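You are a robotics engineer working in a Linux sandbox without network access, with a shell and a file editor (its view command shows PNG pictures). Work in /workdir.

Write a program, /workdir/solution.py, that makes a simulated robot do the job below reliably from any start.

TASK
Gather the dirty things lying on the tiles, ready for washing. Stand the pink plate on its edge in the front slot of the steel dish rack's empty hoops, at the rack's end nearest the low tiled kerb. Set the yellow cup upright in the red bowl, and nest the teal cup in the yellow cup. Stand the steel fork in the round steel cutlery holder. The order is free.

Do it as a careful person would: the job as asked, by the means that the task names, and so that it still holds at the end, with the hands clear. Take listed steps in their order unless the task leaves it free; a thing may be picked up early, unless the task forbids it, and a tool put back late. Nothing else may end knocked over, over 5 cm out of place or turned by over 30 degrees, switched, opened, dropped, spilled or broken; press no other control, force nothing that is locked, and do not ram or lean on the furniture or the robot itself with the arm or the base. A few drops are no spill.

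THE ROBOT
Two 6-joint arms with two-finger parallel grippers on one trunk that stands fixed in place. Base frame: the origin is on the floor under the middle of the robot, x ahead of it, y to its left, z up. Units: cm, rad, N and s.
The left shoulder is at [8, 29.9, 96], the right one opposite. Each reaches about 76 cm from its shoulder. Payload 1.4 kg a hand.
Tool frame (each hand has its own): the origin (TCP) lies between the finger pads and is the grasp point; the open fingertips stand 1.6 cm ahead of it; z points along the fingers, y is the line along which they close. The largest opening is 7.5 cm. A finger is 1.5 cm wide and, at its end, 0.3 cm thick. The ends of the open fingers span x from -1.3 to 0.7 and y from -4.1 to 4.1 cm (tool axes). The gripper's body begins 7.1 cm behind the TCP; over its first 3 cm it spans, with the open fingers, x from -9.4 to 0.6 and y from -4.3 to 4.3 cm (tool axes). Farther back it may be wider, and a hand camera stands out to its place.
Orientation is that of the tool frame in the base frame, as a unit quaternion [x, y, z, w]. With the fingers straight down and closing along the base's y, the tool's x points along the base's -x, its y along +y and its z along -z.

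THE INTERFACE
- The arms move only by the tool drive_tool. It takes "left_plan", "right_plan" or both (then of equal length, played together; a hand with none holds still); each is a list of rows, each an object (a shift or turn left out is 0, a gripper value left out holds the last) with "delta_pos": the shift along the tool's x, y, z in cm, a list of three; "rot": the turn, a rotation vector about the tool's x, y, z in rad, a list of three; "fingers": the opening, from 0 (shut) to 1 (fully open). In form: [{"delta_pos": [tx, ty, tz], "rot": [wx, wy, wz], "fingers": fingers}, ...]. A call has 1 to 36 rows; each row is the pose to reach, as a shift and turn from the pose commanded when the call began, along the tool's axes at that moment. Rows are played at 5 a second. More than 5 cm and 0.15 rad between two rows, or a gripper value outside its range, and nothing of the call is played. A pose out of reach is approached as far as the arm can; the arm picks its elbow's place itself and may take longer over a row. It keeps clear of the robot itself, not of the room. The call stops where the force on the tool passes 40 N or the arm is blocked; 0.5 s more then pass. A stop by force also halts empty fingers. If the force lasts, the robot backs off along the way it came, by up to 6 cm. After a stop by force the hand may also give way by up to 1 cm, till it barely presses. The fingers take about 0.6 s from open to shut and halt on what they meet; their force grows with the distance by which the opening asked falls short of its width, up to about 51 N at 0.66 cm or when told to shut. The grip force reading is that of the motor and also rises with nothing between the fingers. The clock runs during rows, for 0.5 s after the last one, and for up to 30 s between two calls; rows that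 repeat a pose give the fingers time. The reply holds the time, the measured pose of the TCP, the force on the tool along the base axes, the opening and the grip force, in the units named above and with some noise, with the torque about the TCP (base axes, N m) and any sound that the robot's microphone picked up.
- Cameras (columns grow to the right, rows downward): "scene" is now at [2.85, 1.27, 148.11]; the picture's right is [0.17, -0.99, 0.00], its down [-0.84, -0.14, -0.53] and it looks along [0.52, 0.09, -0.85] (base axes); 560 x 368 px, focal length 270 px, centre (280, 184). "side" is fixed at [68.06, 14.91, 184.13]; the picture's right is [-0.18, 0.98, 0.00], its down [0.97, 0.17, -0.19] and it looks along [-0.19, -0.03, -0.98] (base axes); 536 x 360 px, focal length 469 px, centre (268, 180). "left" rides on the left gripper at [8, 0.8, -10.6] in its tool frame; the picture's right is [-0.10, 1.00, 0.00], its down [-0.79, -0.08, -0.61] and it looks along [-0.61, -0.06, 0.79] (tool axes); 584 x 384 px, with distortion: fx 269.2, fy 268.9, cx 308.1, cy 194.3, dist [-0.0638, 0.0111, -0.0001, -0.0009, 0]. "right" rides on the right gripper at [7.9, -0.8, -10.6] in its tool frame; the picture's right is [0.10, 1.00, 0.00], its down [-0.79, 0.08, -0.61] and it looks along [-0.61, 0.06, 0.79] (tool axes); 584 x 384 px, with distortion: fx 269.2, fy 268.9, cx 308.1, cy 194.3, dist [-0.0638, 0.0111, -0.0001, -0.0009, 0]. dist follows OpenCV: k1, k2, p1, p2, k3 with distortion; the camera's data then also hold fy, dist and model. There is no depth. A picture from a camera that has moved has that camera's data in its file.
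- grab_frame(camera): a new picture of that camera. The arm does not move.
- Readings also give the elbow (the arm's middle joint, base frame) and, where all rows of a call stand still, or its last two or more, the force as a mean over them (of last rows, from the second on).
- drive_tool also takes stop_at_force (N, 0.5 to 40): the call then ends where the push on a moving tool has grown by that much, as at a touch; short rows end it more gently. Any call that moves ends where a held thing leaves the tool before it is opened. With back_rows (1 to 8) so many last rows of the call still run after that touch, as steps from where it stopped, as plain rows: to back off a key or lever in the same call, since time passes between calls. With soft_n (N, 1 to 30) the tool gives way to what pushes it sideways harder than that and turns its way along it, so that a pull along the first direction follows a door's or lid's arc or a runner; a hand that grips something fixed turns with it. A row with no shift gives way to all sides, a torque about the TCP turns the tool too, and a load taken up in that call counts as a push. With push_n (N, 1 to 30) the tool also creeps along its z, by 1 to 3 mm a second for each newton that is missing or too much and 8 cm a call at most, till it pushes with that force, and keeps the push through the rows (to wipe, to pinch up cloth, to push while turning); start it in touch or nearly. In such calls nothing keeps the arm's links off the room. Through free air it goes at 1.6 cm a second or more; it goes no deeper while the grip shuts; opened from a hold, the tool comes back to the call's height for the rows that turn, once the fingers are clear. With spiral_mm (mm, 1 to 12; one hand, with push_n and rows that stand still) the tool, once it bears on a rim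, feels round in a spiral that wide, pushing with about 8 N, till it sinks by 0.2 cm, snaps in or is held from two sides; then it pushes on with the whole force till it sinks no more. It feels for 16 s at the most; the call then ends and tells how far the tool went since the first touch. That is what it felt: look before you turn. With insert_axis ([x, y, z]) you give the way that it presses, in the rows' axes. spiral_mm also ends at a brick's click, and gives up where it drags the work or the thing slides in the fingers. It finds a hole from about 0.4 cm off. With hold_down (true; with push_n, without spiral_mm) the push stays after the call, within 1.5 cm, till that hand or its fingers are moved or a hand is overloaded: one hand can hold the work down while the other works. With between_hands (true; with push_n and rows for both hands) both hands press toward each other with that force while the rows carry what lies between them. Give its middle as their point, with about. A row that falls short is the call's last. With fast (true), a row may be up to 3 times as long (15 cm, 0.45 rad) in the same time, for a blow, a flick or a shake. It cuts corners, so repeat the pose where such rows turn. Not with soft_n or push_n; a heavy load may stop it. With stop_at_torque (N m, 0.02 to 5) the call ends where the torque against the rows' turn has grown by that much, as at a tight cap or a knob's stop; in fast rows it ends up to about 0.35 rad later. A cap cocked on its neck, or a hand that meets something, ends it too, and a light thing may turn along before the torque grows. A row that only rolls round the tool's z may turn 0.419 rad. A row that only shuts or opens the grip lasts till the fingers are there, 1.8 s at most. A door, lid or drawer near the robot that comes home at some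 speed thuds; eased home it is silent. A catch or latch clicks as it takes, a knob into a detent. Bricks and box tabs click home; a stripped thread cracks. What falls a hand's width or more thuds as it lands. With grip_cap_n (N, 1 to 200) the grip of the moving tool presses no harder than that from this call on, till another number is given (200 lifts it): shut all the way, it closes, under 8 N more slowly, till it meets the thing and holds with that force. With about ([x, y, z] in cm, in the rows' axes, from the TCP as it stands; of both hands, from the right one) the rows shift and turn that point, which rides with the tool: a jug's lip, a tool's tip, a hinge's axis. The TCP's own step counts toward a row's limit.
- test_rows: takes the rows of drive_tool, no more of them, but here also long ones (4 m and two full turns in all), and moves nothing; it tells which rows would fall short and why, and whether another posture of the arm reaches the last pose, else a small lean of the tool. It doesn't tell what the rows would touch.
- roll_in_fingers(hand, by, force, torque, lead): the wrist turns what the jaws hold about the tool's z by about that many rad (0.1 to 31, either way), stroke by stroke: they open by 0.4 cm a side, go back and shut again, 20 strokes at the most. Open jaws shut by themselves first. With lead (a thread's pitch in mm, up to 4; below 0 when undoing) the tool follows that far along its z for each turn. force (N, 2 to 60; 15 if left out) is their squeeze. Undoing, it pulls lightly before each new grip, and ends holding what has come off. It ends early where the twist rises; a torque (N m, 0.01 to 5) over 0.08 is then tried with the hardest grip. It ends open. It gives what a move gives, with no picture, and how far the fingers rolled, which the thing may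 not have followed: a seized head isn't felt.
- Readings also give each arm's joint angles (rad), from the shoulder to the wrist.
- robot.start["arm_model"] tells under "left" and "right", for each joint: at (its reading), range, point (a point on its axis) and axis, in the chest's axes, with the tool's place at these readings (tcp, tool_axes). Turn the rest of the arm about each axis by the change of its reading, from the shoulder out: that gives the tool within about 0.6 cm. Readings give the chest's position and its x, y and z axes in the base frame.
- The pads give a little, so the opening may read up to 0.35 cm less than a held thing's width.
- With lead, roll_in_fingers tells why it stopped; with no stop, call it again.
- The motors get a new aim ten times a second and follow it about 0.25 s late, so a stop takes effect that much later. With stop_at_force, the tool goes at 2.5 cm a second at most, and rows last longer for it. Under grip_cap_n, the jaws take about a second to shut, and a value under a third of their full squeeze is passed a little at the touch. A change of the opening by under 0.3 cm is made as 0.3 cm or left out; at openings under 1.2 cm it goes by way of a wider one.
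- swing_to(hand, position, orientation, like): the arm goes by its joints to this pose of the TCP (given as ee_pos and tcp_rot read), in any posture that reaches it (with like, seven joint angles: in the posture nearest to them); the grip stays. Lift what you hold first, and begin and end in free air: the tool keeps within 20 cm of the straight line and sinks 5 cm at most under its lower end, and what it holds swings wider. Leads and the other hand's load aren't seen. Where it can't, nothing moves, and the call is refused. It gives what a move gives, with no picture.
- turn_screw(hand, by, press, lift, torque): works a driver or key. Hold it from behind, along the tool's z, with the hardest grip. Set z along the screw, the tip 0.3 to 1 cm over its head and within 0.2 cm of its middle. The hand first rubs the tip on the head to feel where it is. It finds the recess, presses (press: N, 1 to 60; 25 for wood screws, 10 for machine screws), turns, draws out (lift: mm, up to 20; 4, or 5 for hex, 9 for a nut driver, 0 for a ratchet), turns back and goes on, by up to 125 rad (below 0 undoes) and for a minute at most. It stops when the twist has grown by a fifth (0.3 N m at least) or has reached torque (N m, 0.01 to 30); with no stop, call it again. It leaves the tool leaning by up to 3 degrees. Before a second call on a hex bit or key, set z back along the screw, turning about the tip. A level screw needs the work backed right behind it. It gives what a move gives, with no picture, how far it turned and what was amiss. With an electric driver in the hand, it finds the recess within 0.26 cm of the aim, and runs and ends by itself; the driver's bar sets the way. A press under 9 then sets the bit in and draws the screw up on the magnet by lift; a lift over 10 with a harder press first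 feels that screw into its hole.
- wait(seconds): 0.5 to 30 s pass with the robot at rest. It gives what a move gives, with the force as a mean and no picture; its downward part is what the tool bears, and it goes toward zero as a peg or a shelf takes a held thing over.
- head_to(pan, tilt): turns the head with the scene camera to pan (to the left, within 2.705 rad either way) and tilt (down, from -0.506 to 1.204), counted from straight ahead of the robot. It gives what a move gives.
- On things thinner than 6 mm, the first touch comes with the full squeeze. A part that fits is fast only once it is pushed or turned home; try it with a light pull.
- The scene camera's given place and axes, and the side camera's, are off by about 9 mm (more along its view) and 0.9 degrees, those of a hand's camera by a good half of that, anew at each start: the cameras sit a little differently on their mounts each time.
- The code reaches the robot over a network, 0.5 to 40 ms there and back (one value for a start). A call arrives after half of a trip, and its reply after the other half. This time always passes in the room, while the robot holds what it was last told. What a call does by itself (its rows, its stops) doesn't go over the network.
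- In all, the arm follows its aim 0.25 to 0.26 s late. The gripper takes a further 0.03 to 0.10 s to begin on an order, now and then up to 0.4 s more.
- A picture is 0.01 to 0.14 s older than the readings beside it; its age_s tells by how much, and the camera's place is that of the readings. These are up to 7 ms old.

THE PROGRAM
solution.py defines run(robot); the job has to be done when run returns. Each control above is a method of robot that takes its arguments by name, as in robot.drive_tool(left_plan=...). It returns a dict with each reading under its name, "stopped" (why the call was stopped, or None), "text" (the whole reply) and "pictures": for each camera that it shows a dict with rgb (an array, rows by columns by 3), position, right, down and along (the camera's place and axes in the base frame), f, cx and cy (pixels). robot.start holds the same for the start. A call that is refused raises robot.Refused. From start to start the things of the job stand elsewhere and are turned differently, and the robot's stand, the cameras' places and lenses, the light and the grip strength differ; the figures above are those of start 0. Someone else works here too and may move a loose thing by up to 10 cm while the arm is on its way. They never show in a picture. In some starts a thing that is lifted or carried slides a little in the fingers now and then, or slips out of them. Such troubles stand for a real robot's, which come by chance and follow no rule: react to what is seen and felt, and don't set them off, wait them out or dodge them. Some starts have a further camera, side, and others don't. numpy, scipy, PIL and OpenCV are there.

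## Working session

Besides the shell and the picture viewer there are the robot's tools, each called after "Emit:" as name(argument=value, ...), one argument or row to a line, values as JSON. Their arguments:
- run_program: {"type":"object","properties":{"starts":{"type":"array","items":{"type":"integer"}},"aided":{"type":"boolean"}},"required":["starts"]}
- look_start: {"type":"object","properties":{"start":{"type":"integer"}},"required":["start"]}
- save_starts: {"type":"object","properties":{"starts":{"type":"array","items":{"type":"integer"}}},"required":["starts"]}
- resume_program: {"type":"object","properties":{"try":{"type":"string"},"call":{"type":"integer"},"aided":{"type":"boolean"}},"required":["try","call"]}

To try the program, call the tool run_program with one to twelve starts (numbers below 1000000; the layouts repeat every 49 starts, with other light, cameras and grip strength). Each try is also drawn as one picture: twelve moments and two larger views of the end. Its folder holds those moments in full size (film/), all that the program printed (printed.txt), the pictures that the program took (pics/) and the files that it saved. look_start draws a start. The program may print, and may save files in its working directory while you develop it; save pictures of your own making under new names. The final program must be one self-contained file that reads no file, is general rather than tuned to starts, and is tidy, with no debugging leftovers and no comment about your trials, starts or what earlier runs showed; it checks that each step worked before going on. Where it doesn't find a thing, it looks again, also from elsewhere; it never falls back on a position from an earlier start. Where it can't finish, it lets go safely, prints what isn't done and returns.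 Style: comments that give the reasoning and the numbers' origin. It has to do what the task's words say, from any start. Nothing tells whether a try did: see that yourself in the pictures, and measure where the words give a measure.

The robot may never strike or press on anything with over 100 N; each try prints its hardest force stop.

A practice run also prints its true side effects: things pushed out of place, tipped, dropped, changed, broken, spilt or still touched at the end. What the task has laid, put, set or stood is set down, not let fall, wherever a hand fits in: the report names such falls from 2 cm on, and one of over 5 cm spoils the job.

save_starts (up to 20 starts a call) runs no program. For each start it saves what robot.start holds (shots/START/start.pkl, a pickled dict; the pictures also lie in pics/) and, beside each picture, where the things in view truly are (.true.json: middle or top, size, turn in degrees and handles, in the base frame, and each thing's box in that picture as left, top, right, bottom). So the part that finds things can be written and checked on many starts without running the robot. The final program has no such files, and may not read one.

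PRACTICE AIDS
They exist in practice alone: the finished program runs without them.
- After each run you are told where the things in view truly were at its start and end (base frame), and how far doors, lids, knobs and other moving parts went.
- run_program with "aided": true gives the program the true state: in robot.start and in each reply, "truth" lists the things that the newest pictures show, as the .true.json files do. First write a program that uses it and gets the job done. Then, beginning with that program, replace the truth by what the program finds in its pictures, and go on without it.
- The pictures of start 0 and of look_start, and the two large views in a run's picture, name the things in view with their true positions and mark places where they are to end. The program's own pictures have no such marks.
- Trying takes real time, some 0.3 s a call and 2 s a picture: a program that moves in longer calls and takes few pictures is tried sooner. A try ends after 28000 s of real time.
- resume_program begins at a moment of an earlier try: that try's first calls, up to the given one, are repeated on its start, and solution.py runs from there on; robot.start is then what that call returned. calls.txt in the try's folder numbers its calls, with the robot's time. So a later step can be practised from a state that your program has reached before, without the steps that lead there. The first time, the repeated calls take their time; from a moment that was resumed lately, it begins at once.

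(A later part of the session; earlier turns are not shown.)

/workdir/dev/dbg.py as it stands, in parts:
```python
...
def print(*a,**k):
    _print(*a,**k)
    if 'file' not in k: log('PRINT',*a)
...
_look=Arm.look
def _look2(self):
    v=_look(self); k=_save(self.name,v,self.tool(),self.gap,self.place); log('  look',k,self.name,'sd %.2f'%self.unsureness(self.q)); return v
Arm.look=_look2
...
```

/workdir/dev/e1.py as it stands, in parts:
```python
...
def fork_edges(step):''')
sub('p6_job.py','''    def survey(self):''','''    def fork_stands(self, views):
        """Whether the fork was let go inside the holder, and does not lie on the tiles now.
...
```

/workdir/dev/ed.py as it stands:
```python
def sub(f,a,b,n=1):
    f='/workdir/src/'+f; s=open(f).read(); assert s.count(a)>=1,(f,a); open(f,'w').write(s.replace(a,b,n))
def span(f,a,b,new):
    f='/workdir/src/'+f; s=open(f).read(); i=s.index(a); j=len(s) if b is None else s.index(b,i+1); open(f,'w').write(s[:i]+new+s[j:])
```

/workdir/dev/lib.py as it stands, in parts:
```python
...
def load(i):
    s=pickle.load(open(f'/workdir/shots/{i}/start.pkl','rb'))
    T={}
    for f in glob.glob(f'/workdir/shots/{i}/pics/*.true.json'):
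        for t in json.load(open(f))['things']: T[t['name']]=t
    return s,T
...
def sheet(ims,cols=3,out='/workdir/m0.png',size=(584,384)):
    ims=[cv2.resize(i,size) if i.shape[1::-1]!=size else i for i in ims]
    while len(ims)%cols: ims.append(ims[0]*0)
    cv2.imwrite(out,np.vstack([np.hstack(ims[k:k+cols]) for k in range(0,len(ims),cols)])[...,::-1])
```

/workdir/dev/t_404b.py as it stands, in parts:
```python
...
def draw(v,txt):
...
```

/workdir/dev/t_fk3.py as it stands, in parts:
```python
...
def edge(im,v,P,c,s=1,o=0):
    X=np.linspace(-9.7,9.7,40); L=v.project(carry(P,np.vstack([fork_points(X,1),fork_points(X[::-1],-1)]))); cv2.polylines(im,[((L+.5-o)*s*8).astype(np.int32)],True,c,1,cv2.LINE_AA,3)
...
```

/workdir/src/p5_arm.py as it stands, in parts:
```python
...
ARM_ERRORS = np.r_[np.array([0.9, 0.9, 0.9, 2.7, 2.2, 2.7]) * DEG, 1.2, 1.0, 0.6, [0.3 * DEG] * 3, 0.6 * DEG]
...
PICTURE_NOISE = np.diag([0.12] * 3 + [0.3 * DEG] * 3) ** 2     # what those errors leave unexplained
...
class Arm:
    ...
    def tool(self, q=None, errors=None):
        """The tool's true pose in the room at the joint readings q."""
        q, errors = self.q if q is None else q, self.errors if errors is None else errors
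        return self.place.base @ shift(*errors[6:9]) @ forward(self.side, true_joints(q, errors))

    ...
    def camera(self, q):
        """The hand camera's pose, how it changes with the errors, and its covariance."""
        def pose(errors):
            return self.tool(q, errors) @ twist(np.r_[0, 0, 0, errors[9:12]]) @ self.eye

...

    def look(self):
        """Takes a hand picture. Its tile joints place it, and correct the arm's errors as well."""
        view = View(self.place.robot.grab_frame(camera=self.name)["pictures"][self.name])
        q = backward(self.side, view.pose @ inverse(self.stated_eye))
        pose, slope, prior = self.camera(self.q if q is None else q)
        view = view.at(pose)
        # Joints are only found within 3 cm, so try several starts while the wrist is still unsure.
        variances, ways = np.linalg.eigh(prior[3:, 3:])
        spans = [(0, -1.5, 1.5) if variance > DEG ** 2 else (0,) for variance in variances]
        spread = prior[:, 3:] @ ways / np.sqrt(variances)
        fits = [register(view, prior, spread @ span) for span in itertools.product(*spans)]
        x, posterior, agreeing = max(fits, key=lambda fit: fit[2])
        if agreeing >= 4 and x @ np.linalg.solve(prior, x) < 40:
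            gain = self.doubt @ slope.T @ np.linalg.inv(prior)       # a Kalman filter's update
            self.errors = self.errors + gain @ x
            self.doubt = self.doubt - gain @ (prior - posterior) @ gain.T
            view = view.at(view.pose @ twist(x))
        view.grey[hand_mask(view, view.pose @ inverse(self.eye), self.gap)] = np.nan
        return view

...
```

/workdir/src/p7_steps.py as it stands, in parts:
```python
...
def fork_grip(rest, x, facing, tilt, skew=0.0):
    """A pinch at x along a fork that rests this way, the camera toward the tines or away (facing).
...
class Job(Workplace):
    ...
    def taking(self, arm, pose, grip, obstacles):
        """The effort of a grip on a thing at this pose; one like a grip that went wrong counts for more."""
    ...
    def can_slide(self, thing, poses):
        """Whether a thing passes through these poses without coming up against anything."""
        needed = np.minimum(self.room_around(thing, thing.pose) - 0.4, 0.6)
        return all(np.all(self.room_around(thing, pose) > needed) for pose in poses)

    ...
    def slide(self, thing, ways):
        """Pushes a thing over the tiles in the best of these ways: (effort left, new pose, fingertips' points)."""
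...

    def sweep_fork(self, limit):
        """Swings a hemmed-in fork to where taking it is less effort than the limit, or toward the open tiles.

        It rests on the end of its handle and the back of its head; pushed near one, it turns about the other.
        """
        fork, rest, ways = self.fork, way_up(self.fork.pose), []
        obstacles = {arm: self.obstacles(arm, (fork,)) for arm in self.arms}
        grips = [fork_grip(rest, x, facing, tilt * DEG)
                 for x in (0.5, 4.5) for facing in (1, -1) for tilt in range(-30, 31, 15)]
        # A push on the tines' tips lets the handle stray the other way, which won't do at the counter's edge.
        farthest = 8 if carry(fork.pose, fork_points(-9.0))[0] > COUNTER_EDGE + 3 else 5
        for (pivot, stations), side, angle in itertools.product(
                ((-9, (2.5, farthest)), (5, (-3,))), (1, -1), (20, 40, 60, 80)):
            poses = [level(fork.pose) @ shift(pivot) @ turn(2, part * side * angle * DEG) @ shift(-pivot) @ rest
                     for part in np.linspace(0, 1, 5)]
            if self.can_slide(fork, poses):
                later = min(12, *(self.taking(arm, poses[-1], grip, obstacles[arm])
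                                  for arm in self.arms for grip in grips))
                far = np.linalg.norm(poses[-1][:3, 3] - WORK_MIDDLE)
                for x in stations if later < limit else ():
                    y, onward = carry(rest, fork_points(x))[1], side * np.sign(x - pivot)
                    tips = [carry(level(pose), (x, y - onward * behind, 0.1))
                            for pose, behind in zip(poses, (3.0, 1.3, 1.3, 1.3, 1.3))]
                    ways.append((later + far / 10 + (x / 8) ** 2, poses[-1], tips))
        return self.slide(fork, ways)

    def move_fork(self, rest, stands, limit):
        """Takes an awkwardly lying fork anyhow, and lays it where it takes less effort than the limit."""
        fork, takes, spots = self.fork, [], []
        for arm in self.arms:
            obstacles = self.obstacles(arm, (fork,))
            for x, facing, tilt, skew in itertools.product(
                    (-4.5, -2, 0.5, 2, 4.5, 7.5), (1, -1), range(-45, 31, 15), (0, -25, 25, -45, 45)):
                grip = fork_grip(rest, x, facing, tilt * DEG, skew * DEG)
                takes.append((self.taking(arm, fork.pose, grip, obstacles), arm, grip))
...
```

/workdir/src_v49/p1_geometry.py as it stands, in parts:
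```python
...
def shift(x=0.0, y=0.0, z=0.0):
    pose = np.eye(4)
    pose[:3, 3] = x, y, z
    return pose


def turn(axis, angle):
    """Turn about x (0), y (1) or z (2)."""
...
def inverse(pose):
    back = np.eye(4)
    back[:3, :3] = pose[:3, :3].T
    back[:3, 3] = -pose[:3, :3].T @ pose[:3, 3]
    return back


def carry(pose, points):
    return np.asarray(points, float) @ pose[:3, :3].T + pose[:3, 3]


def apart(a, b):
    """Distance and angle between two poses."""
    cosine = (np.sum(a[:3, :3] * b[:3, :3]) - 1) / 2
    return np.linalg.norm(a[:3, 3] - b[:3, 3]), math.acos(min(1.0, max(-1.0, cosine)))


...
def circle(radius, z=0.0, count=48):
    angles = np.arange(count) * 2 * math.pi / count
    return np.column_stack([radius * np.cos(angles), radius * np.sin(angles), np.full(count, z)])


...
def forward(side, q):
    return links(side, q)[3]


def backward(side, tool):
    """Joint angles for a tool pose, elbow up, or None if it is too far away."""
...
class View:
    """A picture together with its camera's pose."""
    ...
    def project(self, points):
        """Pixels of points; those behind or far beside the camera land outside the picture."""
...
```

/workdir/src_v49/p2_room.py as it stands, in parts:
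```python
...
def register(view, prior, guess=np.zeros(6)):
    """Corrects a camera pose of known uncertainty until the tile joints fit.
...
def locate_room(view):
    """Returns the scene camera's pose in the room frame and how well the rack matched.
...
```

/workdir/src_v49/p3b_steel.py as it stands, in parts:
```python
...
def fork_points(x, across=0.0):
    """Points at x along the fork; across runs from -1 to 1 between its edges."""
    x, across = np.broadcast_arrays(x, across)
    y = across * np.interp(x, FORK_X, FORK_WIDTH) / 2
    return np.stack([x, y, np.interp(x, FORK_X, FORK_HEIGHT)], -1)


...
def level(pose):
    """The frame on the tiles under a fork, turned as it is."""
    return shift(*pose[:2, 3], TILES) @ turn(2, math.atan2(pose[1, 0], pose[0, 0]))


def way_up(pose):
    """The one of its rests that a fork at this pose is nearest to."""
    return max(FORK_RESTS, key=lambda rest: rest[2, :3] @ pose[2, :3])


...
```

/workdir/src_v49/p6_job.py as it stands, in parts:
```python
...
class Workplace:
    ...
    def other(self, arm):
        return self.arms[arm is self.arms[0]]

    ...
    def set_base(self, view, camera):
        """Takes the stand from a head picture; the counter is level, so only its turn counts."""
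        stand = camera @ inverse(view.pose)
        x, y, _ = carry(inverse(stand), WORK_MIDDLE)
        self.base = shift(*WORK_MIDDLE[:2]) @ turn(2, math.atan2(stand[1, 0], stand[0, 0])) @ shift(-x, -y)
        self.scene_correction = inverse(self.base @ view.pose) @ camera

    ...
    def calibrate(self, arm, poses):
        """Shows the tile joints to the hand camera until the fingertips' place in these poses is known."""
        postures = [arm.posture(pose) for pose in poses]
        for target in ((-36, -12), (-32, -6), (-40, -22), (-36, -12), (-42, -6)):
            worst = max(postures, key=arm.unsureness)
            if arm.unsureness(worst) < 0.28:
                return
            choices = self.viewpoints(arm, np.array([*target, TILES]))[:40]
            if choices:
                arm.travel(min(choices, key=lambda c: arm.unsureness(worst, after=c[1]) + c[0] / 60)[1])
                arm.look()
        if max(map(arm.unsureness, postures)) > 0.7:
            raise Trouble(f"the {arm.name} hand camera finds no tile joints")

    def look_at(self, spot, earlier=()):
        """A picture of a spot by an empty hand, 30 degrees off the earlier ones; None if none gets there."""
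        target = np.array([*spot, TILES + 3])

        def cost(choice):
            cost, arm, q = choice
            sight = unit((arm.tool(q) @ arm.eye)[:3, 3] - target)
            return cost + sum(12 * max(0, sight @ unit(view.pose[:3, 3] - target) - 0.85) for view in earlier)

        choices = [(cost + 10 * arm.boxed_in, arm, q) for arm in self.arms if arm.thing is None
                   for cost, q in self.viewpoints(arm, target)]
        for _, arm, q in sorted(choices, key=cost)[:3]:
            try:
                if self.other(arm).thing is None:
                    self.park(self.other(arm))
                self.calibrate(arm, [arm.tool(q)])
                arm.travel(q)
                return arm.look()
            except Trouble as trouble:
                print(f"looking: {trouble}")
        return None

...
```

```bash
cd /workdir && cp -r src src_v57 && cd dev && python3 - <<'EOF'
from ed import *
sub('p5_arm.py','''        x, posterior, agreeing = max(fits, key=lambda fit: fit[2])
''','''        x, posterior, agreeing = max(fits, key=lambda fit: fit[2])
        # A stray line may have misled an earlier look; then the joints fit far better with that set aside.
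        first_doubt = np.diag(ARM_ERRORS ** 2)
        first_prior = slope @ first_doubt @ slope.T + PICTURE_NOISE
        afresh = register(view, first_prior)
        if afresh[2] > 1.4 * agreeing + 5:
            self.doubt, prior, (x, posterior, agreeing) = first_doubt, first_prior, afresh
''')
EOF
cat > t_replay.py <<'EOF'
from lib import *
import lib
from multiprocessing import Pool
s0,_=load(0)
def stated(s,name):
    side=1 if name=='left' else -1
    return inverse(forward(side,np.delete(s[name+'_joint angles'],2)))@View(s['pictures'][name]).pose
def pic(p):
    d=json.load(open(p)); d['rgb']=cv2.imread(p[:-5]+'.png')[...,::-1].copy(); return d
class R:
    def grab_frame(s,camera): return {'pictures':{camera:s.p}}
calls=[]
_reg=lib.register
def reg(view,prior,*a):
    r=_reg(view,prior,*a); calls.append((len(a),r)); return r
lib.register=reg
def one(run):
    D=f'/workdir/runs/{run}/pics/'
    if not os.path.exists(D+'000_scene.json'): return run,None
    r=R(); r.start=dict(s0); r.start['pictures']={c:pic(D+f'000_{c}.json') for c in('scene','left','right')}
    for n,side in(('left',1),('right',-1)):
        q=backward(side,View(r.start['pictures'][n]).pose@inverse(stated(s0,n))); r.start[n+'_joint angles']=np.insert(q,2,0)
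    w=Workplace(r); v=View(r.start['pictures']['scene']); cam,m=locate_room(v)
    if m<=0.12: return run,None
    w.set_base(v,cam); out=[]
    for p in sorted(glob.glob(D+'*.json')):
        b=os.path.basename(p)[:-5]
        if '.' in b: continue
        k,c=b.split('_')
        if k=='000' or c not in('left','right'): continue
        a=w.arms[c=='right']; r.p=pic(p); calls.clear()
        q=backward(a.side,View(r.p).pose@inverse(a.stated_eye)); before=a.tool(q) if q is not None else None
        a.look()
        n=max(r_[2] for l,r_ in calls if l); f=max([r_[2] for l,r_ in calls if not l] or [0])
        out.append((k+c[0],int(n),int(f),round(float(apart(before,a.tool(q))[0]),1) if q is not None else -1))
    return run,out
if __name__=='__main__':
    print([ (stated(load(i)[0],'left')[:3,3]) for i in (0,1,2,3)])
    runs=sys.argv[1:] or [os.path.basename(os.path.dirname(p)) for p in sorted(glob.glob('/workdir/runs/*/pics')) if os.path.basename(os.path.dirname(p))[:3] in ('029','030','031','033','037','040','049','057')]
    with Pool(2) as p:
        for run,out in p.imap(one,runs[::-1]):
            if out is None: print(run,'-'); continue
            print(run,len(out),out if len(sys.argv)>1 else [o for o in out if o[2]>1.4*o[1]+5],flush=True)
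EOF
OMP_NUM_THREADS=1 timeout 300 python3 t_replay.py 057_start404 029_start110; SRC=src_v57 OMP_NUM_THREADS=1 timeout 300 python3 t_replay.py 057_start404
```

```text
[array([  7.92,   0.81, -10.74]), array([  7.94,   0.82, -10.76]), array([  7.92,   0.82, -10.75]), array([  7.95,   0.77, -10.71])]
029_start110 25 [('008r', 27, 27, 1.4), ('010r', 19, 19, 0.0), ('012r', 19, 19, 0.4), ('015r', 27, 27, 0.1), ('021l', 14, 13, 0.6), ('023l', 3, 12, 1.5), ('026l', 6, 6, 0.4), ('028l', 15, 15, 0.3), ('030l', 6, 6, 0.0), ('033l', 6, 6, 0.1), ('041l', 10, 10, 0.0), ('054r', 31, 31, 0.0), ('060l', 8, 8, 0.0), ('068l', 8, 9, 0.0), ('081r', 33, 33, 0.0), ('086l', 0, 0, 0.0), ('099r', 29, 29, 0.0), ('104l', 14, 14, 0.0), ('107l', 21, 21, 0.0), ('109l', 3, 2, 0.0), ('117l', 9, 8, 0.0), ('142r', 36, 36, 0.0), ('147r', 29, 30, 0.2), ('167l', 16, 16, 0.0), ('193r', 36, 37, 0.0)]
057_start404 47 [('008r', 27, 27, 0.7), ('010r', 19, 19, 0.0), ('012r', 19, 18, 0.1), ('015r', 25, 24, 0.1), ('020l', 13, 13, 2.3), ('022l', 3, 3, 0.0), ('025l', 0, 0, 0.0), ('027l', 3, 13, 1.3), ('029l', 5, 5, 0.2), ('032l', 0, 0, 0.0), ('044l', 9, 9, 0.0), ('060r', 32, 32, 0.2), ('066l', 9, 10, 0.1), ('068l', 17, 17, 0.1), ('071l', 13, 13, 0.2), ('083l', 7, 7, 0.0), ('095r', 32, 33, 0.1), ('102l', 10, 11, 0.1), ('107l', 9, 10, 0.0), ('121r', 31, 31, 0.0), ('126l', 21, 21, 0.0), ('128l', 6, 6, 0.0), ('131l', 20, 20, 0.1), ('133l', 24, 24, 0.0), ('135l', 22, 22, 0.0), ('137l', 3, 2, 0.0), ('141l', 16, 16, 0.0), ('146r', 30, 30, 0.0), ('151l', 22, 22, 0.0), ('153l', 11, 11, 0.0), ('155l', 17, 17, 0.0), ('158l', 22, 22, 0.0), ('160l', 16, 16, 0.0), ('162l', 0, 1, 0.0), ('166l', 18, 19, 0.0), ('171r', 31, 31, 0.0), ('176r', 30, 30, 0.0), ('181r', 31, 31, 0.0), ('187r', 30, 30, 0.0), ('191l', 6, 2, 0.0), ('197l', 8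, 8, 0.0), ('222r', 38, 38, 0.0), ('226r', 22, 22, 0.0), ('244l', 26, 26, 0.0), ('256l', 18, 18, 0.0), ('260l', 27, 27, 0.0), ('279l', 21, 21, 0.0)]
[array([  7.92,   0.81, -10.74]), array([  7.94,   0.82, -10.76]), array([  7.92,   0.82, -10.75]), array([  7.95,   0.77, -10.71])]
057_start404 47 [('008r', 27, 0, 0.7), ('010r', 19, 0, 0.0), ('012r', 19, 0, 0.1), ('015r', 25, 0, 0.1), ('020l', 13, 0, 2.3), ('022l', 3, 0, 0.0), ('025l', 0, 0, 0.0), ('027l', 3, 0, 0.0), ('029l', 0, 0, 0.0), ('032l', 0, 0, 0.0), ('044l', 7, 0, 0.6), ('060r', 32, 0, 0.2), ('066l', 7, 0, 0.6), ('068l', 6, 0, 0.1), ('071l', 5, 0, 0.2), ('083l', 4, 0, 0.0), ('095r', 32, 0, 0.1), ('102l', 4, 0, 0.1), ('107l', 3, 0, 0.0), ('121r', 31, 0, 0.0), ('126l', 10, 0, 0.1), ('128l', 2, 0, 0.0), ('131l', 14, 0, 0.1), ('133l', 16, 0, 0.0), ('135l', 15, 0, 0.1), ('137l', 0, 0, 0.0), ('141l', 11, 0, 0.1), ('146r', 30, 0, 0.0), ('151l', 19, 0, 0.0), ('153l', 1, 0, 0.0), ('155l', 1, 0, 0.0), ('158l', 18, 0, 0.0), ('160l', 8, 0, 0.0), ('162l', 0, 0, 0.0), ('166l', 11, 0, 0.1), ('171r', 31, 0, 0.0), ('176r', 30, 0, 0.0), ('181r', 31, 0, 0.0), ('187r', 30, 0, 0.0), ('191l', 0, 0, 0.0), ('197l', 5, 0, 0.1), ('222r', 38, 0, 0.0), ('226r', 22, 0, 0.0), ('244l', 16, 0, 0.2), ('256l', 10, 0, 0.0), ('260l', 19, 0, 0.1), ('279l', 15, 0, 0.0)]
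```

```bash
cd /workdir/dev && OMP_NUM_THREADS=1 timeout 570 python3 t_replay.py | cut -c1-200
```

```text
[array([  7.92,   0.81, -10.74]), array([  7.94,   0.82, -10.76]), array([  7.92,   0.82, -10.75]), array([  7.95,   0.77, -10.71])]
057_start431 33 []
057_start428 18 []
057_start426 30 []
057_start420 21 []
057_start413 16 []
057_start410 14 []
057_start405 20 []
057_start404 47 [('027l', 3, 13, 1.3)]
057_start401 18 []
057_start398 22 []
057_start397 13 []
057_start394 13 []
049_start382 26 []
049_start377 -
049_start372 21 []
049_start369 21 []
049_start366 13 []
049_start363 28 []
049_start360 21 []
049_start356 18 []
049_start353 20 []
049_start350 25 []
049_start347 19 []
049_start344 21 []
040_start327 23 []
040_start322 25 []
040_start303 19 []
040_start300 18 []
040_start298 17 []
040_start296 15 []
040_start210 16 []
040_start200 21 []
037_start232 17 []
037_start230 27 [('129r', 2, 8, 1.2), ('145r', 8, 21, 1.5)]
037_start227 15 []
037_start210 74 []
037_start209 23 []
037_start208 21 []
037_start207 15 []
037_start204 18 []
037_start203 29 []
037_start200 25 []
037_start199 22 []
037_start181 32 [('145r', 2, 8, 1.0), ('158r', 10, 24, 1.2)]
033_start279 28 []
033_start261 16 []
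033_start230 22 [('123r', 2, 8, 0.8)]
033_start213 -
033_start211 15 []
033_start209 19 []
033_start205 15 []
033_start202 27 [('022r', 2, 8, 1.2)]
033_start198 17 []
033_start196 21 []
033_start186 21 []
033_start181 35 []
031_start185 15 []
031_start184 19 []
031_start183 19 []
031_start182 19 []
031_start181 44 [('176r', 1, 8, 0.6)]
031_start180 16 []
031_start179 20 []
031_start178 17 []
031_start177 19 []
031_start176 21 []
031_start175 24 []
031_start174 16 []
030_start173 18 []
030_start172 19 []
030_start171 14 []
030_start170 15 []
030_start168 12 []
030_start167 18 []
030_start161 12 []
030_start158 13 []
030_start155 16 []
030_start154 20 []
030_start151 18 []
030_start147 17 []
029_start99 20 []
029_start120 20 []
029_start117 20 []
029_start116 15 [('115r', 7, 17, 1.1)]
029_start111 22 [('093r', 0, 12, 1.7), ('165r', 2, 12, 2.0)]
029_start110 25 [('023l', 3, 12, 1.5)]
029_start108 14 []
029_start107 15 []
029_start104 20 []
029_start103 15 []
029_start101 24 []
029_start100 14 []
```

```bash
cd /workdir/dev && python3 - <<'EOF'
s=open('t_replay.py').read()
s=s.replace("        a.look()\n","        v0=View(r.p).at(a.camera(q)[0]) if q is not None else None; v1=a.look()\n")
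s=s.replace("    return run,out\n","        if f>1.4*n+5: cv2.imwrite(f'/tmp/trig_{run}_{k}.png',draw(v0,v1,f'{run} {k} {n} {f}')[...,::-1])\n    return run,out\n")
s=s.replace("def one(run):",'''def draw(v0,v1,txt):
    im=v0.rgb.copy()
    for v,col in((v0,(255,0,0)),(v1,(0,255,0))):
      for axis,place,a,b in TILE_JOINTS:
        p=np.full((30,3),TILES); p[:,axis]=place; p[:,1-axis]=np.linspace(a,b,30)
        for q in v.project(p):
            if q[0]!=-999 and abs(q).max()<2000: cv2.circle(im,tuple(int(round(c)) for c in q),1,col,-1)
    cv2.putText(im,txt,(5,15),0,.5,(255,255,0),1); return im
def one(run):''')
open('t_replay.py','w').write(s)
EOF
rm -f /tmp/trig_*; OMP_NUM_THREADS=1 timeout 300 python3 t_replay.py 037_start230 029_start111 029_start116 033_start202 >/dev/null; python3 -c "
from lib import *
sheet([cv2.imread(p)[...,::-1] for p in sorted(glob.glob('/tmp/trig_*'))],3)"
```

```text
(no output)
```

View /workdir/m0.png

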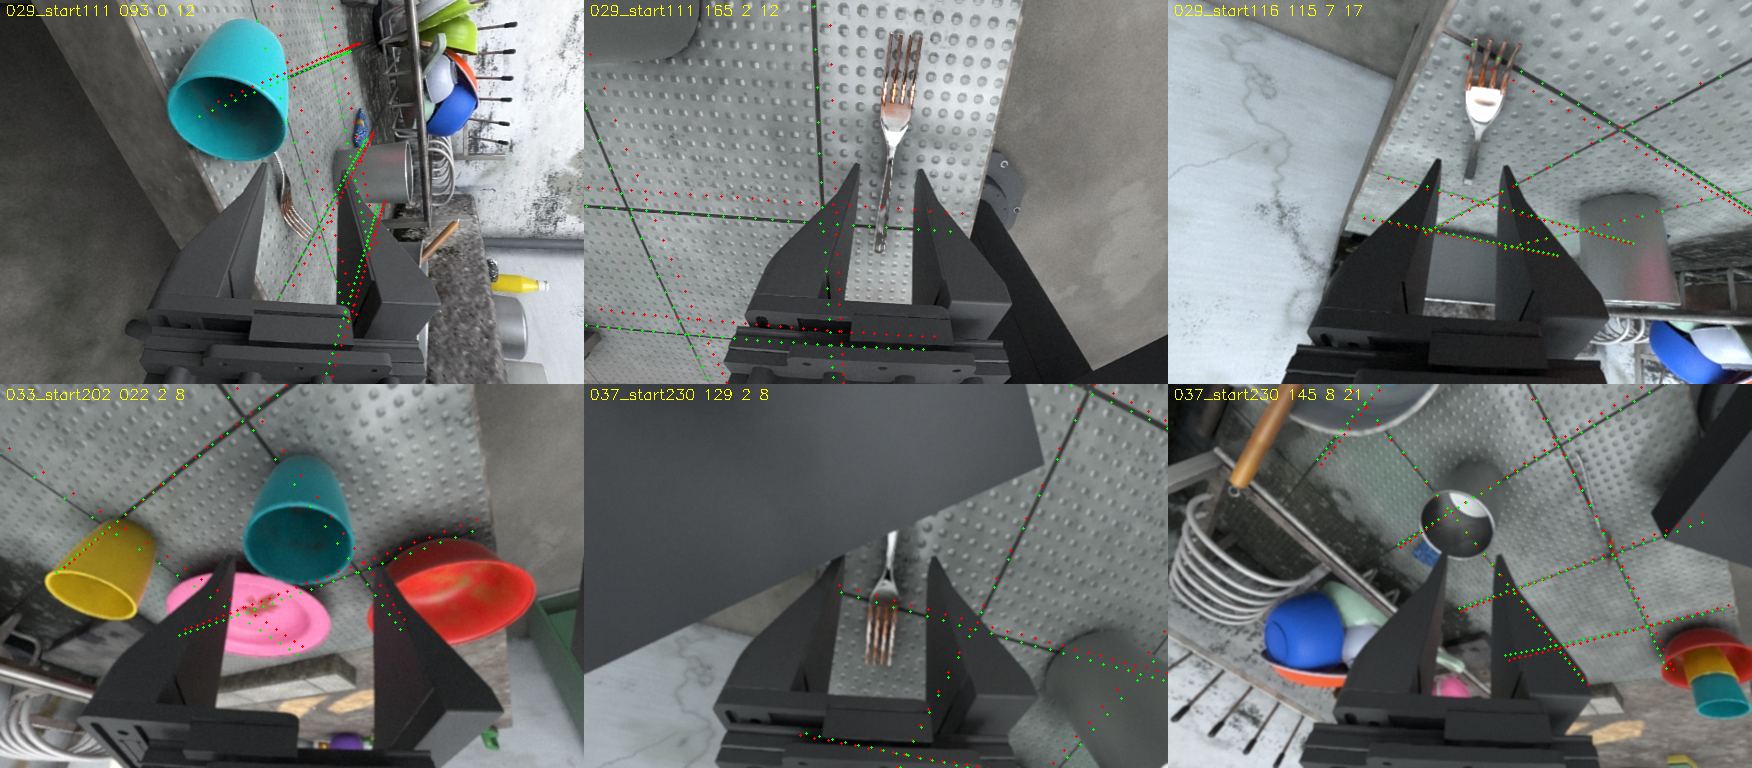

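```bash
cd /workdir/dev && python3 - <<'EOF'
from ed import *
sub('p5_arm.py','''    def look(self):
        """Takes a hand picture. Its tile joints place it, and correct the arm's errors as well."""
''','''    def look(self, overrule=False):
        """Takes a hand picture. Its tile joints place it, and correct the arm's errors as well.

        A stray line may have misled an earlier look. With overrule, which is for ordinary postures,
        what was learnt is set aside if the joints then fit far better.
        """
''')
span('p5_arm.py','''        # A stray line may have misled an earlier look; then''','''        if agreeing >= 4 and''','''        if overrule:
            first_doubt = np.diag(ARM_ERRORS ** 2)
            first_prior = slope @ first_doubt @ slope.T + PICTURE_NOISE
            afresh = register(view, first_prior)
            if afresh[2] > 1.4 * agreeing + 5:
                self.doubt, prior, (x, posterior, agreeing) = first_doubt, first_prior, afresh
''')
sub('p6_job.py','''                arm.look()
''','''                arm.look(overrule=True)
''')
sub('p6_job.py','''                return arm.look()
''','''                return arm.look(overrule=True)
''')
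s=open('dbg.py').read()
s=s.replace("def _look2(self):\n    v=_look(self);","def _look2(self,**kw):\n    v=_look(self,**kw);")
open('dbg.py','w').write(s)
EOF
grep -n "look(" ../src/*.py fake.py t_plan.py; sed -n '/def look/,/def unsure/p' ../src/p5_arm.py; cd .. && dev/build.sh dev/dbg.py dev/resume.py
```

```text
../src/p5_arm.py:63:    def look(self, overrule=False):
../src/p6_job.py:143:                arm.look(overrule=True)
../src/p6_job.py:164:                return arm.look(overrule=True)
../src/p7_steps.py:196:        self.refit(arm.look(), thing)
../src/p7_steps.py:216:        view = arm.look()
../src/p7_steps.py:249:            view = arm.look()
t_plan.py:3:def look(self):
    def look(self, overrule=False):
        """Takes a hand picture. Its tile joints place it, and correct the arm's errors as well.

        A stray line may have misled an earlier look. With overrule, which is for ordinary postures,
        what was learnt is set aside if the joints then fit far better.
        """
        view = View(self.place.robot.grab_frame(camera=self.name)["pictures"][self.name])
        q = backward(self.side, view.pose @ inverse(self.stated_eye))
        pose, slope, prior = self.camera(self.q if q is None else q)
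        view = view.at(pose)
        # Joints are only found within 3 cm, so try several starts while the wrist is still unsure.
        variances, ways = np.linalg.eigh(prior[3:, 3:])
        spans = [(0, -1.5, 1.5) if variance > DEG ** 2 else (0,) for variance in variances]
        spread = prior[:, 3:] @ ways / np.sqrt(variances)
        fits = [register(view, prior, spread @ span) for span in itertools.product(*spans)]
        x, posterior, agreeing = max(fits, key=lambda fit: fit[2])
        if overrule:
            first_doubt = np.diag(ARM_ERRORS ** 2)
            first_prior = slope @ first_doubt @ slope.T + PICTURE_NOISE
            afresh = register(view, first_prior)
            if afresh[2] > 1.4 * agreeing + 5:
                self.doubt, prior, (x, posterior, agreeing) = first_doubt, first_prior, afresh
        if agreeing >= 4 and x @ np.linalg.solve(prior, x) < 40:
            gain = self.doubt @ slope.T @ np.linalg.inv(prior)       # a Kalman filter's update
            self.errors = self.errors + gain @ x
            self.doubt = self.doubt - gain @ (prior - posterior) @ gain.T
            view = view.at(view.pose @ twist(x))
        view.grey[hand_mask(view, view.pose @ inverse(self.eye), self.gap)] = np.nan
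        return view

    def unsureness(self, q, after=None):
2174 solution.py
```

Emit:
resume_program(
  try="057_start431",
  call=113,
  aided=true,
)

```text
start 431: the program ran to its end; ended at 446 s after 82 calls; force stops 0; side effects: dirty fork on the floor; picture: runs/060_start431/film.png
truly, at the start (base frame, cm): pink plate middle [50.8, 6.3, 76.7], turned -97.0 degrees; left front plate slot top [76.1, -1.2, 84.5], turned -97.0 degrees; yellow cup middle [46.8, -13.5, 79.0], turned -99.0 degrees; dirty bowl top [28.6, 16.3, 76.0], turned 145.0 degrees; teal cup middle [36.1, -8.4, 79.0], turned -107.0 degrees; dirty cup top [46.8, -13.5, 75.6], turned -99.0 degrees; fork middle [20.5, -18.4, 76.1], turned 79.0 degrees; spoon holder top [42.3, -26.3, 75.4], turned -8.0 degrees; red bowl middle [28.6, 16.3, 78.2], turned 145.0 degrees; steel spoon holder middle [42.3, -26.3, 80.8], turned -8.0 degrees; blue scouring sponge middle [56.6, -30.2, 75.9]
truly, at the end (base frame, cm): pink plate middle [77.3, -1.5, 94.4], turned 63.0 degrees; left front plate slot top [76.1, -1.2, 84.5], turned -97.0 degrees; yellow cup middle [28.9, 17.7, 80.0], turned -12.0 degrees; dirty bowl top [28.6, 16.3, 76.0], turned 145.0 degrees; teal cup middle [28.9, 17.7, 84.5], turned -166.0 degrees; dirty cup top [28.9, 17.7, 76.6], turned -12.0 degrees; fork middle [22.7, -24.0, 1.1], turned -94.0 degrees; spoon holder top [42.3, -26.3, 75.4], turned -8.0 degrees; big wash pot middle [33.0, -59.3, 81.3], turned -110.0 degrees; steel wok turner middle [42.3, -56.6, 85.1], turned -164.0 degrees; steel spoon holder middle [42.3, -26.3, 80.8], turned -8.0 degrees; red bowl middle [28.6, 16.3, 78.2], turned 145.0 degrees
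teal cup: no arm can take the teal cup and bring it to its place
fork: the left arm is held off the robot's own body
fork: the left arm was stopped: stopped in row 5 (left hand): the held thing left the tool; the commanded pose is now the measured one
Not done: fork
```

```bash
cd /workdir && cut -c1-210 runs/060_start431/log.txt | head -150
```

```text
>survey
      TRUE pink plate [-1.03 -2.31 94.4 ] tilt 70 yaw 69 [79.8, 109.0] 
      TRUE yellow cup [-51.22  11.58  80.  ] tilt 0 yaw -6 [76.0, 84.0] 
      TRUE teal cup [-51.22  11.58  84.5 ] tilt 2 yaw -160 [80.3, 88.6] 
      TRUE fork [-57.92 -32.49  76.1 ] tilt 0 yaw 77 [75.0, 77.2] 
      TRUE steel spoon holder [-33.17 -30.72  80.8 ] tilt 0 yaw -2 [75.0, 86.5] 
      TRUE red bowl [-51.36  10.16  78.2 ] tilt 0 yaw 151 [75.0, 81.5] 
  overview 0
>look_at  
   t=222.0 right 12 rows at [-46.2  -21.19 100.34] err [-0.11  0.13  0.56] 0.2 deg F [ 0.  -1.3 -1. ] gap 2.48 0.0 slack 0.38  
  look 1 right sd 0.27
   t=224.1 right 6 rows at [-45.87 -23.29  97.71] err [0.54 0.21 0.2 ] 1.7 deg F [1.2 0.1 1.2] gap 2.48 0.0 slack 0.24  
  look 2 right sd 0.20
>look_at  
   t=228.9 right 7 rows at [-50.89 -25.23  95.64] err [-0.15 -0.19  0.25] 1.4 deg F [3.7 0.  2.9] gap 2.48 0.0 slack 0.61  
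  look 3 right sd 0.18
   t=230.9 right 7 rows at [-38.61 -12.91  93.21] err [-0.28 -0.5  -0.13] 0.7 deg F [-5.8 -5.5 -2.8] gap 2.48 0.0 slack 0.54  
  look 4 right sd 0.19
   t=233.7 right 11 rows at [-62.65 -23.75  96.39] err [0.58 0.59 0.12] 0.4 deg F [2.6 0.9 2.9] gap 2.48 0.0 slack 0.19  
  look 5 right sd 0.17
>look_at  
   t=239.9 right 13 rows at [-49.02 -49.16 101.65] err [-0.24 -0.22 -0.12] 0.8 deg F [-3.2  3.8 -3.7] gap 2.48 0.1 slack 0.10  
   t=246.1 left 28 rows at [-43.44  -5.69  93.73] err [-0.65 -0.01 -0.02] 0.4 deg F [-4.8  5.3 -2.7] gap 4.5 0.0 slack 0.50  
  look 6 left sd 0.25
   t=248.1 left 5 rows at [-48.29   5.09  95.39] err [ 0.31 -0.2  -0.27] 0.3 deg F [ 3.2 -4.4  2.7] gap 4.5 0.0 slack 0.87  
  look 7 left sd 0.21
   t=250.9 left 11 rows at [-49.4   -5.71  93.33] err [0.01 0.46 0.16] 1.2 deg F [-4.6  6.4 -1.6] gap 4.5 0.0 slack 0.74  
  look 8 left sd 0.16
   t=260.6 left 28 rows at [-69.19  42.09 102.19] err [-0.01 -0.08  0.18] 0.5 deg F [2.5 3.8 2.5] gap 4.5 0.0 slack 0.08  
     red bowl ([-49.5, 11.4, 75.0], -1, 0) 
     teal cup ([-46.6, 15.4, 75.0], 5, 0) 
     yellow cup ([-49.0, 13.3, 75.0], 1, 0) PLACED
     pink plate ([2.8, -0.1, 93.7], 2, 64) PLACED
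     cutlery holder ([-30.4, -29.0, 75.0], 0, 0) 
     fork ([-55.5, -31.6, 75.0], 78, 0) 
<survey cpu 10s
>nest_teal
>move_cup teal cup  
<move_cup cpu 12s
!nest_teal: no arm can take the teal cup and bring it to its place
PRINT teal cup: no arm can take the teal cup and bring it to its place
>recover
>let_go right 
   t=273.7 fingers 4.98 -> 5.0 0.1 [-49.01 -49.16 101.65] F [-1.4  2.1 -2.5]  
>survey
  overview 9
>look_at  
   t=278.2 left 19 rows at [-48.95  19.43  98.61] err [-0.48  0.25  0.11] 1.1 deg F [-4.8  1.5 -1.4] gap 4.5 0.0 slack 0.20  
  look 10 left sd 0.20
   t=285.6 left 19 rows at [-68.39  42.55 101.75] err [ 0.79  0.28 -0.26] 1.2 deg F [1.8 1.7 2.5] gap 4.5 0.0 slack 0.10  
     red bowl ([-49.5, 11.4, 75.0], -1, 0) 
     teal cup ([-48.4, 14.0, 81.0], -2, 11) PLACED
     yellow cup ([-49.5, 11.4, 76.0], 0, 0) PLACED
     pink plate ([1.7, -0.4, 94.6], 2, 67) PLACED
     cutlery holder ([-30.6, -29.0, 75.0], 0, 0) 
     fork ([-55.3, -31.3, 75.0], 79, 0) 
<survey cpu 3s
>stand_fork
>move_fork   
>sweep_fork 
>slide fork 
   t=294.4 left 30 rows at [-39.83  -8.06  89.77] err [0.36 0.08 0.84] 0.9 deg F [-4.3  5.  -0.7] gap 4.5 0.0 slack 0.52  
  look 11 left sd 0.15
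>reach_for left fork 
   t=298.8 left 19 rows at [-52.91 -23.31  83.28] err [0.09 0.02 0.02] 0.5 deg F [-6.3  7.9  0.2] gap 7.2 0.0 slack 0.39  
  look 12 left sd 0.24
>refit  fork
     -> [-55.26 -31.15  74.99] 77
   t=300.3 left 4 rows at [-52.87 -23.34  78.79] err [-0.14 -0.08 -0.07] 0.3 deg F [-5.6  9.3  1.7] gap 7.2 0.1 slack 0.39  
   t=301.6 left 4 rows at [-52.69 -23.6   76.9 ] err [ 0.04 -0.34  1.24] 0.7 deg F [ 0.8 -1.9  1.4] gap 7.2 0.0 slack 0.40  ["left hand out of reach, approached as far as the arm can: row 4 (row 4: the arm woul
!move_fork: the left arm is held off the robot's own body
!stand_fork: the left arm is held off the robot's own body
PRINT fork: the left arm is held off the robot's own body
>recover
>back_out
   t=303.3 left 6 rows at [-49.64 -20.96  80.11] err [-0.5   0.33 -1.04] 1.3 deg F [-2.6  2.6 -0.4] gap 7.2 0.1 slack 0.30  
   t=304.1 left 1 rows at [-49.37 -20.99  80.49] err [-0.23  0.3  -0.66] 1.0 deg F [-5.9  5.2 -1.3] gap 7.2 0.0 slack 0.29  
>survey
   t=313.9 left 41 rows at [-69.08  42.16 101.93] err [ 0.05 -0.13 -0.07] 0.4 deg F [1.2 4.2 3.3] gap 7.2 0.1 slack 0.09  
  overview 13
>look_at  
   t=324.2 left 42 rows at [-49.08 -22.84  97.95] err [-0.21  0.28  0.41] 0.1 deg F [ 1.  -4.1  2.9] gap 7.2 0.1 slack 0.16  
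  look 14 left sd 0.19
   t=335.1 left 42 rows at [-69.22  42.49 102.17] err [-0.21  0.29  0.12] 0.7 deg F [1.8 2.8 2.1] gap 7.2 0.0 slack 0.09  
     red bowl ([-49.5, 11.4, 75.0], -2, 0) 
     teal cup ([-48.9, 13.1, 80.5], 2, 0) PLACED
     yellow cup ([-49.5, 11.4, 76.0], 0, 0) PLACED
     pink plate ([1.8, -0.3, 94.5], -1, 66) PLACED
     cutlery holder ([-30.4, -29.0, 75.0], 0, 0) 
     fork ([-55.4, -31.0, 75.0], 77, 0) 
>stand_fork
>move_fork   
>sweep_fork 
>slide fork 
>reach_for left fork 
   t=347.1 left 40 rows at [-52.93 -23.34  83.55] err [-0.16 -0.17  0.28] 0.3 deg F [-7.1 10.3  0. ] gap 7.2 0.3 slack 0.35  
  look 15 left sd 0.20
>refit  fork
     -> [-55.04 -30.96  74.99] 78
   t=348.6 left 4 rows at [-52.4  -23.25  79.28] err [ 0.12 -0.18  0.42] 0.8 deg F [ 2.9 -4.7  0.7] gap 7.2 0.0 slack 0.39  
   t=349.3 left 1 rows at [-52.48 -23.14  78.82] err [ 0.04 -0.07 -0.04] 0.4 deg F [-0.6 -1.1  1.1] gap 7.2 0.0 slack 0.40  
   t=350.6 left 4 rows at [-52.48 -23.23  76.31] err [ 0.04 -0.16  0.65] 0.9 deg F [-0.3  0.5  3.9] gap 7.16 0.0 slack 0.40  
   t=354.1 fingers 0 -> 2.45 25.3 [-52.61 -23.3   76.28] F [-2.5  4.7  3.7]  
>lift left fork 
   t=356.1 left 5 rows at [-52.86 -22.57  79.1 ] err [-0.25  0.73 -2.19] 2.3 deg F [ 0.7 -0.4 -1.9] gap 2.34 25.4 slack 0.39  
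NOWAY start [ 2.  74.  61.9 44.9 52.5 40.6 49.1 37.2 25.9 27.1 20.7 40.7 35.3 34.7 31.  65.  27.9 25.8 21.4 16.3 13.4 16.3 28.7  5.7 19.1 -3.5 18.4] end [ 3.  62.4 74.3 56.8 61.3 53.9 63.6 13.5 14.8 18.2 26.4 2
   t=359.8 left 8 rows at [-43.5  -12.55  80.21] err [-3.78 -7.96 -0.06] 10.9 deg F [ 0.7 -0.4  0.2] gap 0.0 41.1 slack 0.46 stopped in row 5 (left hand): the held thing left the tool; the commanded pose is now
!move_fork: the left arm was stopped: stopped in row 5 (left hand): the held thing left the tool; the commanded pose is now the measured one
!stand_fork: the left arm was stopped: stopped in row 5 (left hand): the held thing left the tool; the commanded pose is now the measured one
PRINT fork: the left arm was stopped: stopped in row 5 (left hand): the held thing left the tool; the commanded pose is now the measured one
>recover
>let_go left 
   t=360.9 fingers 2.5 -> 2.48 0.1 [-43.5  -12.55  80.21] F [ 0.3 -0.4 -1. ]  
>back_out
   t=362.4 left 5 rows at [-41.12  -9.39  83.83] err [-0.45 -0.06 -0.59] 1.2 deg F [-1.4  0.1 -1.6] gap 2.48 0.0 slack 0.32  
>survey
   t=370.7 left 34 rows at [-68.82  42.35 102.18] err [0.18 0.15 0.14] 0.2 deg F [1.5 3.9 2.5] gap 2.48 0.1 slack 0.08  
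      TRUE fork [-52.9  -30.54   1.1 ] tilt 0 yaw -88 [0.0, 2.2] 
  overview 16
>look_at  
   t=376.4 right 24 rows at [-50.58 -26.04  97.28] err [ 0.01 -0.1   0.12] 0.7 deg F [ 0.4 -1.6 -0.5] gap 5.0 0.0 slack 0.33  
  look 17 right sd 0.13
>look_at  
   t=382.0 right 24 rows at [-48.71 -48.8  101.68] err [ 0.13  0.19 -0.07] 1.4 deg F [-2.9  3.8 -4.8] gap 5.0 0.1 slack 0.10  
   t=388.9 left 28 rows at [-46.99  -8.04  93.3 ] err [-0.09  0.19 -0.4 ] 0.8 deg F [-1.6  2.7  0.6] gap 2.48 0.0 slack 0.73  
  look 18 left sd 0.11
>look_at  
   t=391.3 left 8 rows at [-49.19  11.23  98.16] err [ 0.42 -0.57 -0.34] 1.1 deg F [ 4.1 -3.6  1.1] gap 2.48 0.0 slack 0.22  
  look 19 left sd 0.13
>look_at  
   t=394.3 left 11 rows at [-28.95  13.05  97.82] err [-0.51  0.62  0.28] 0.9 deg F [ 3.5 -2.4  1.5] gap 2.48 0.0 slack 0.19  
  look 20 left sd 0.13
>look_at  
   t=405.3 left 31 rows at [-69.01  41.91 102.1 ] err [0.01 0.   0.09] 0.3 deg F [1.6 5.  2.7] gap 2.48 0.0 slack 0.08  
   t=409.6 right 19 rows at [-36.95 -38.84 104.08] err [-0.06 -0.47 -0.1 ] 1.6 deg F [-3.8 -0.6 -3. ] gap 5.0 0.0 slack 0.17  
  look 21 right sd 0.16
>look_at  
   t=416.0 right 7 rows at [-53.54 -43.45  97.39] err [ 0.65 -0.02  0.22] 1.1 deg F [2.  2.  2.2] gap 5.0 0.1 slack 0.21  
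  look 22 right sd 0.15
>look_at  
   t=424.8 right 17 rows at [-48.88 -48.83 101.33] err [-0.07  0.22 -0.39] 1.6 deg F [-2.   4.5 -4.5] gap 5.0 0.0 slack 0.09  
   t=433.2 left 35 rows at [-33.95  -4.75  97.71] err [-0.23  0.16  0.17] 0.2 deg F [-6.5  6.1 -3.8] gap 2.48 0.2 slack 0.20  
  look 23 left sd 0.10
   t=446.4 left 35 rows at [-69.    41.82 101.9 ] err [ 0.05 -0.11 -0.1 ] 0.2 deg F [1.9 1.9 0.6] gap 2.48 0.1 slack 0.09  
     red bowl ([-49.5, 11.4, 75.0], -2, 0) 
     teal cup ([-48.9, 13.1, 80.5], 0, 0) PLACED
     yellow cup ([-49.5, 11.4, 76.0], 0, 0) PLACED
     pink plate ([1.6, -0.3, 94.6], 0, 67) PLACED
     cutlery holder ([-30.6, -29.0, 75.0], 0, 0) 
     fork None 
```

```bash
cd /workdir/dev && python3 - <<'EOF'
from ed import *
span('p7_steps.py','''    def sweep_fork(self, limit):''','''    def move_fork(self''','''    def fork_strokes(self):
        """The ways to move the fork with shut fingers: its poses, the fingertips' points and a cost.

        It rests on the end of its handle and the back of its head; pushed near one, it turns about the other.
        """
        start, rest = level(self.fork.pose), way_up(self.fork.pose)
        # A push on the tines' tips lets the handle stray the other way, which won't do at the counter's edge.
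        farthest = 8 if carry(start, (-9, 0, 0))[0] > COUNTER_EDGE + 3 else 5
        for (pivot, x), side, angle in itertools.product(
                ((-9, 2.5), (-9, farthest), (5, -3)), (1, -1), (20, 40, 60, 80)):
            places = [start @ shift(pivot) @ turn(2, part * side * angle * DEG) @ shift(-pivot)
                      for part in np.linspace(0, 1, 5)]
            y, onward = carry(rest, fork_points(x))[1], side * np.sign(x - pivot)
            tips = [carry(place, (x, y - onward * behind, 0.1))
                    for place, behind in zip(places, (3.0, 1.3, 1.3, 1.3, 1.3))]
            yield [place @ rest for place in places], tips, (x / 8) ** 2
        for length in (5, 9) if rest is FORK_RESTS[0] else ():       # face up, its hollow draws it lengthwise
            places = [start @ shift(part * length) for part in (0, 0.5, 1)]
            yield [place @ rest for place in places], [carry(place, (7.3, 0, 0)) for place in places], 1.0

    def sweep_fork(self, limit):
        """Slides a hemmed-in fork to where taking it is less effort than the limit, or toward the open tiles."""
        fork, ways = self.fork, []
        obstacles = {arm: self.obstacles(arm, (fork,)) for arm in self.arms}
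        grips = [fork_grip(way_up(fork.pose), x, facing, tilt * DEG)
                 for x in (0.5, 4.5) for facing in (1, -1) for tilt in range(-30, 31, 15)]
        for poses, tips, cost in self.fork_strokes():
            if self.can_slide(fork, poses):
                later = min(12, *(self.taking(arm, poses[-1], grip, obstacles[arm])
                                  for arm in self.arms for grip in grips))
                if later < limit:
                    ways.append((later + math.dist(poses[-1][:3, 3], WORK_MIDDLE) / 10 + cost, poses[-1], tips))
        return self.slide(fork, ways)

''')
EOF
cd .. && dev/build.sh dev/dbg.py dev/resume.py
```

```text
2182 solution.py
```

Emit:
resume_program(
  try="057_start431",
  call=113,
  aided=true,
)

```text
start 431: the program ran to its end; ended at 403 s after 87 calls; force stops 0; side effects: none; picture: runs/061_start431/film.png
truly, at the start (base frame, cm): pink plate middle [50.8, 6.3, 76.7], turned -97.0 degrees; left front plate slot top [76.1, -1.2, 84.5], turned -97.0 degrees; yellow cup middle [46.8, -13.5, 79.0], turned -99.0 degrees; dirty bowl top [28.6, 16.3, 76.0], turned 145.0 degrees; teal cup middle [36.1, -8.4, 79.0], turned -107.0 degrees; dirty cup top [46.8, -13.5, 75.6], turned -99.0 degrees; fork middle [20.5, -18.4, 76.1], turned 79.0 degrees; spoon holder top [42.3, -26.3, 75.4], turned -8.0 degrees; red bowl middle [28.6, 16.3, 78.2], turned 145.0 degrees; steel spoon holder middle [42.3, -26.3, 80.8], turned -8.0 degrees; blue scouring sponge middle [56.6, -30.2, 75.9]
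truly, at the end (base frame, cm): pink plate middle [77.3, -1.5, 94.4], turned 63.0 degrees; left front plate slot top [76.1, -1.2, 84.5], turned -97.0 degrees; yellow cup middle [28.9, 17.7, 80.0], turned -12.0 degrees; teal cup middle [28.9, 17.7, 84.5], turned -166.0 degrees; fork middle [43.1, -28.5, 82.7], turned -73.0 degrees; spoon holder top [42.3, -26.4, 75.4], turned -7.0 degrees; steel wok turner middle [42.3, -56.6, 85.1], turned -164.0 degrees; big wash pot middle [33.0, -59.3, 81.3], turned -110.0 degrees; steel spoon holder middle [42.3, -26.4, 80.8], turned -7.0 degrees; red bowl middle [28.6, 16.3, 78.2], turned 145.0 degrees; white soap tub middle [29.3, -88.5, 107.6], turned 11.0 degrees
teal cup: no arm can take the teal cup and bring it to its place
fork: the right arm was stopped: stopped in row 17 (right hand): the held thing left the tool; the commanded pose is now the measured one
All four things are in their places.
```

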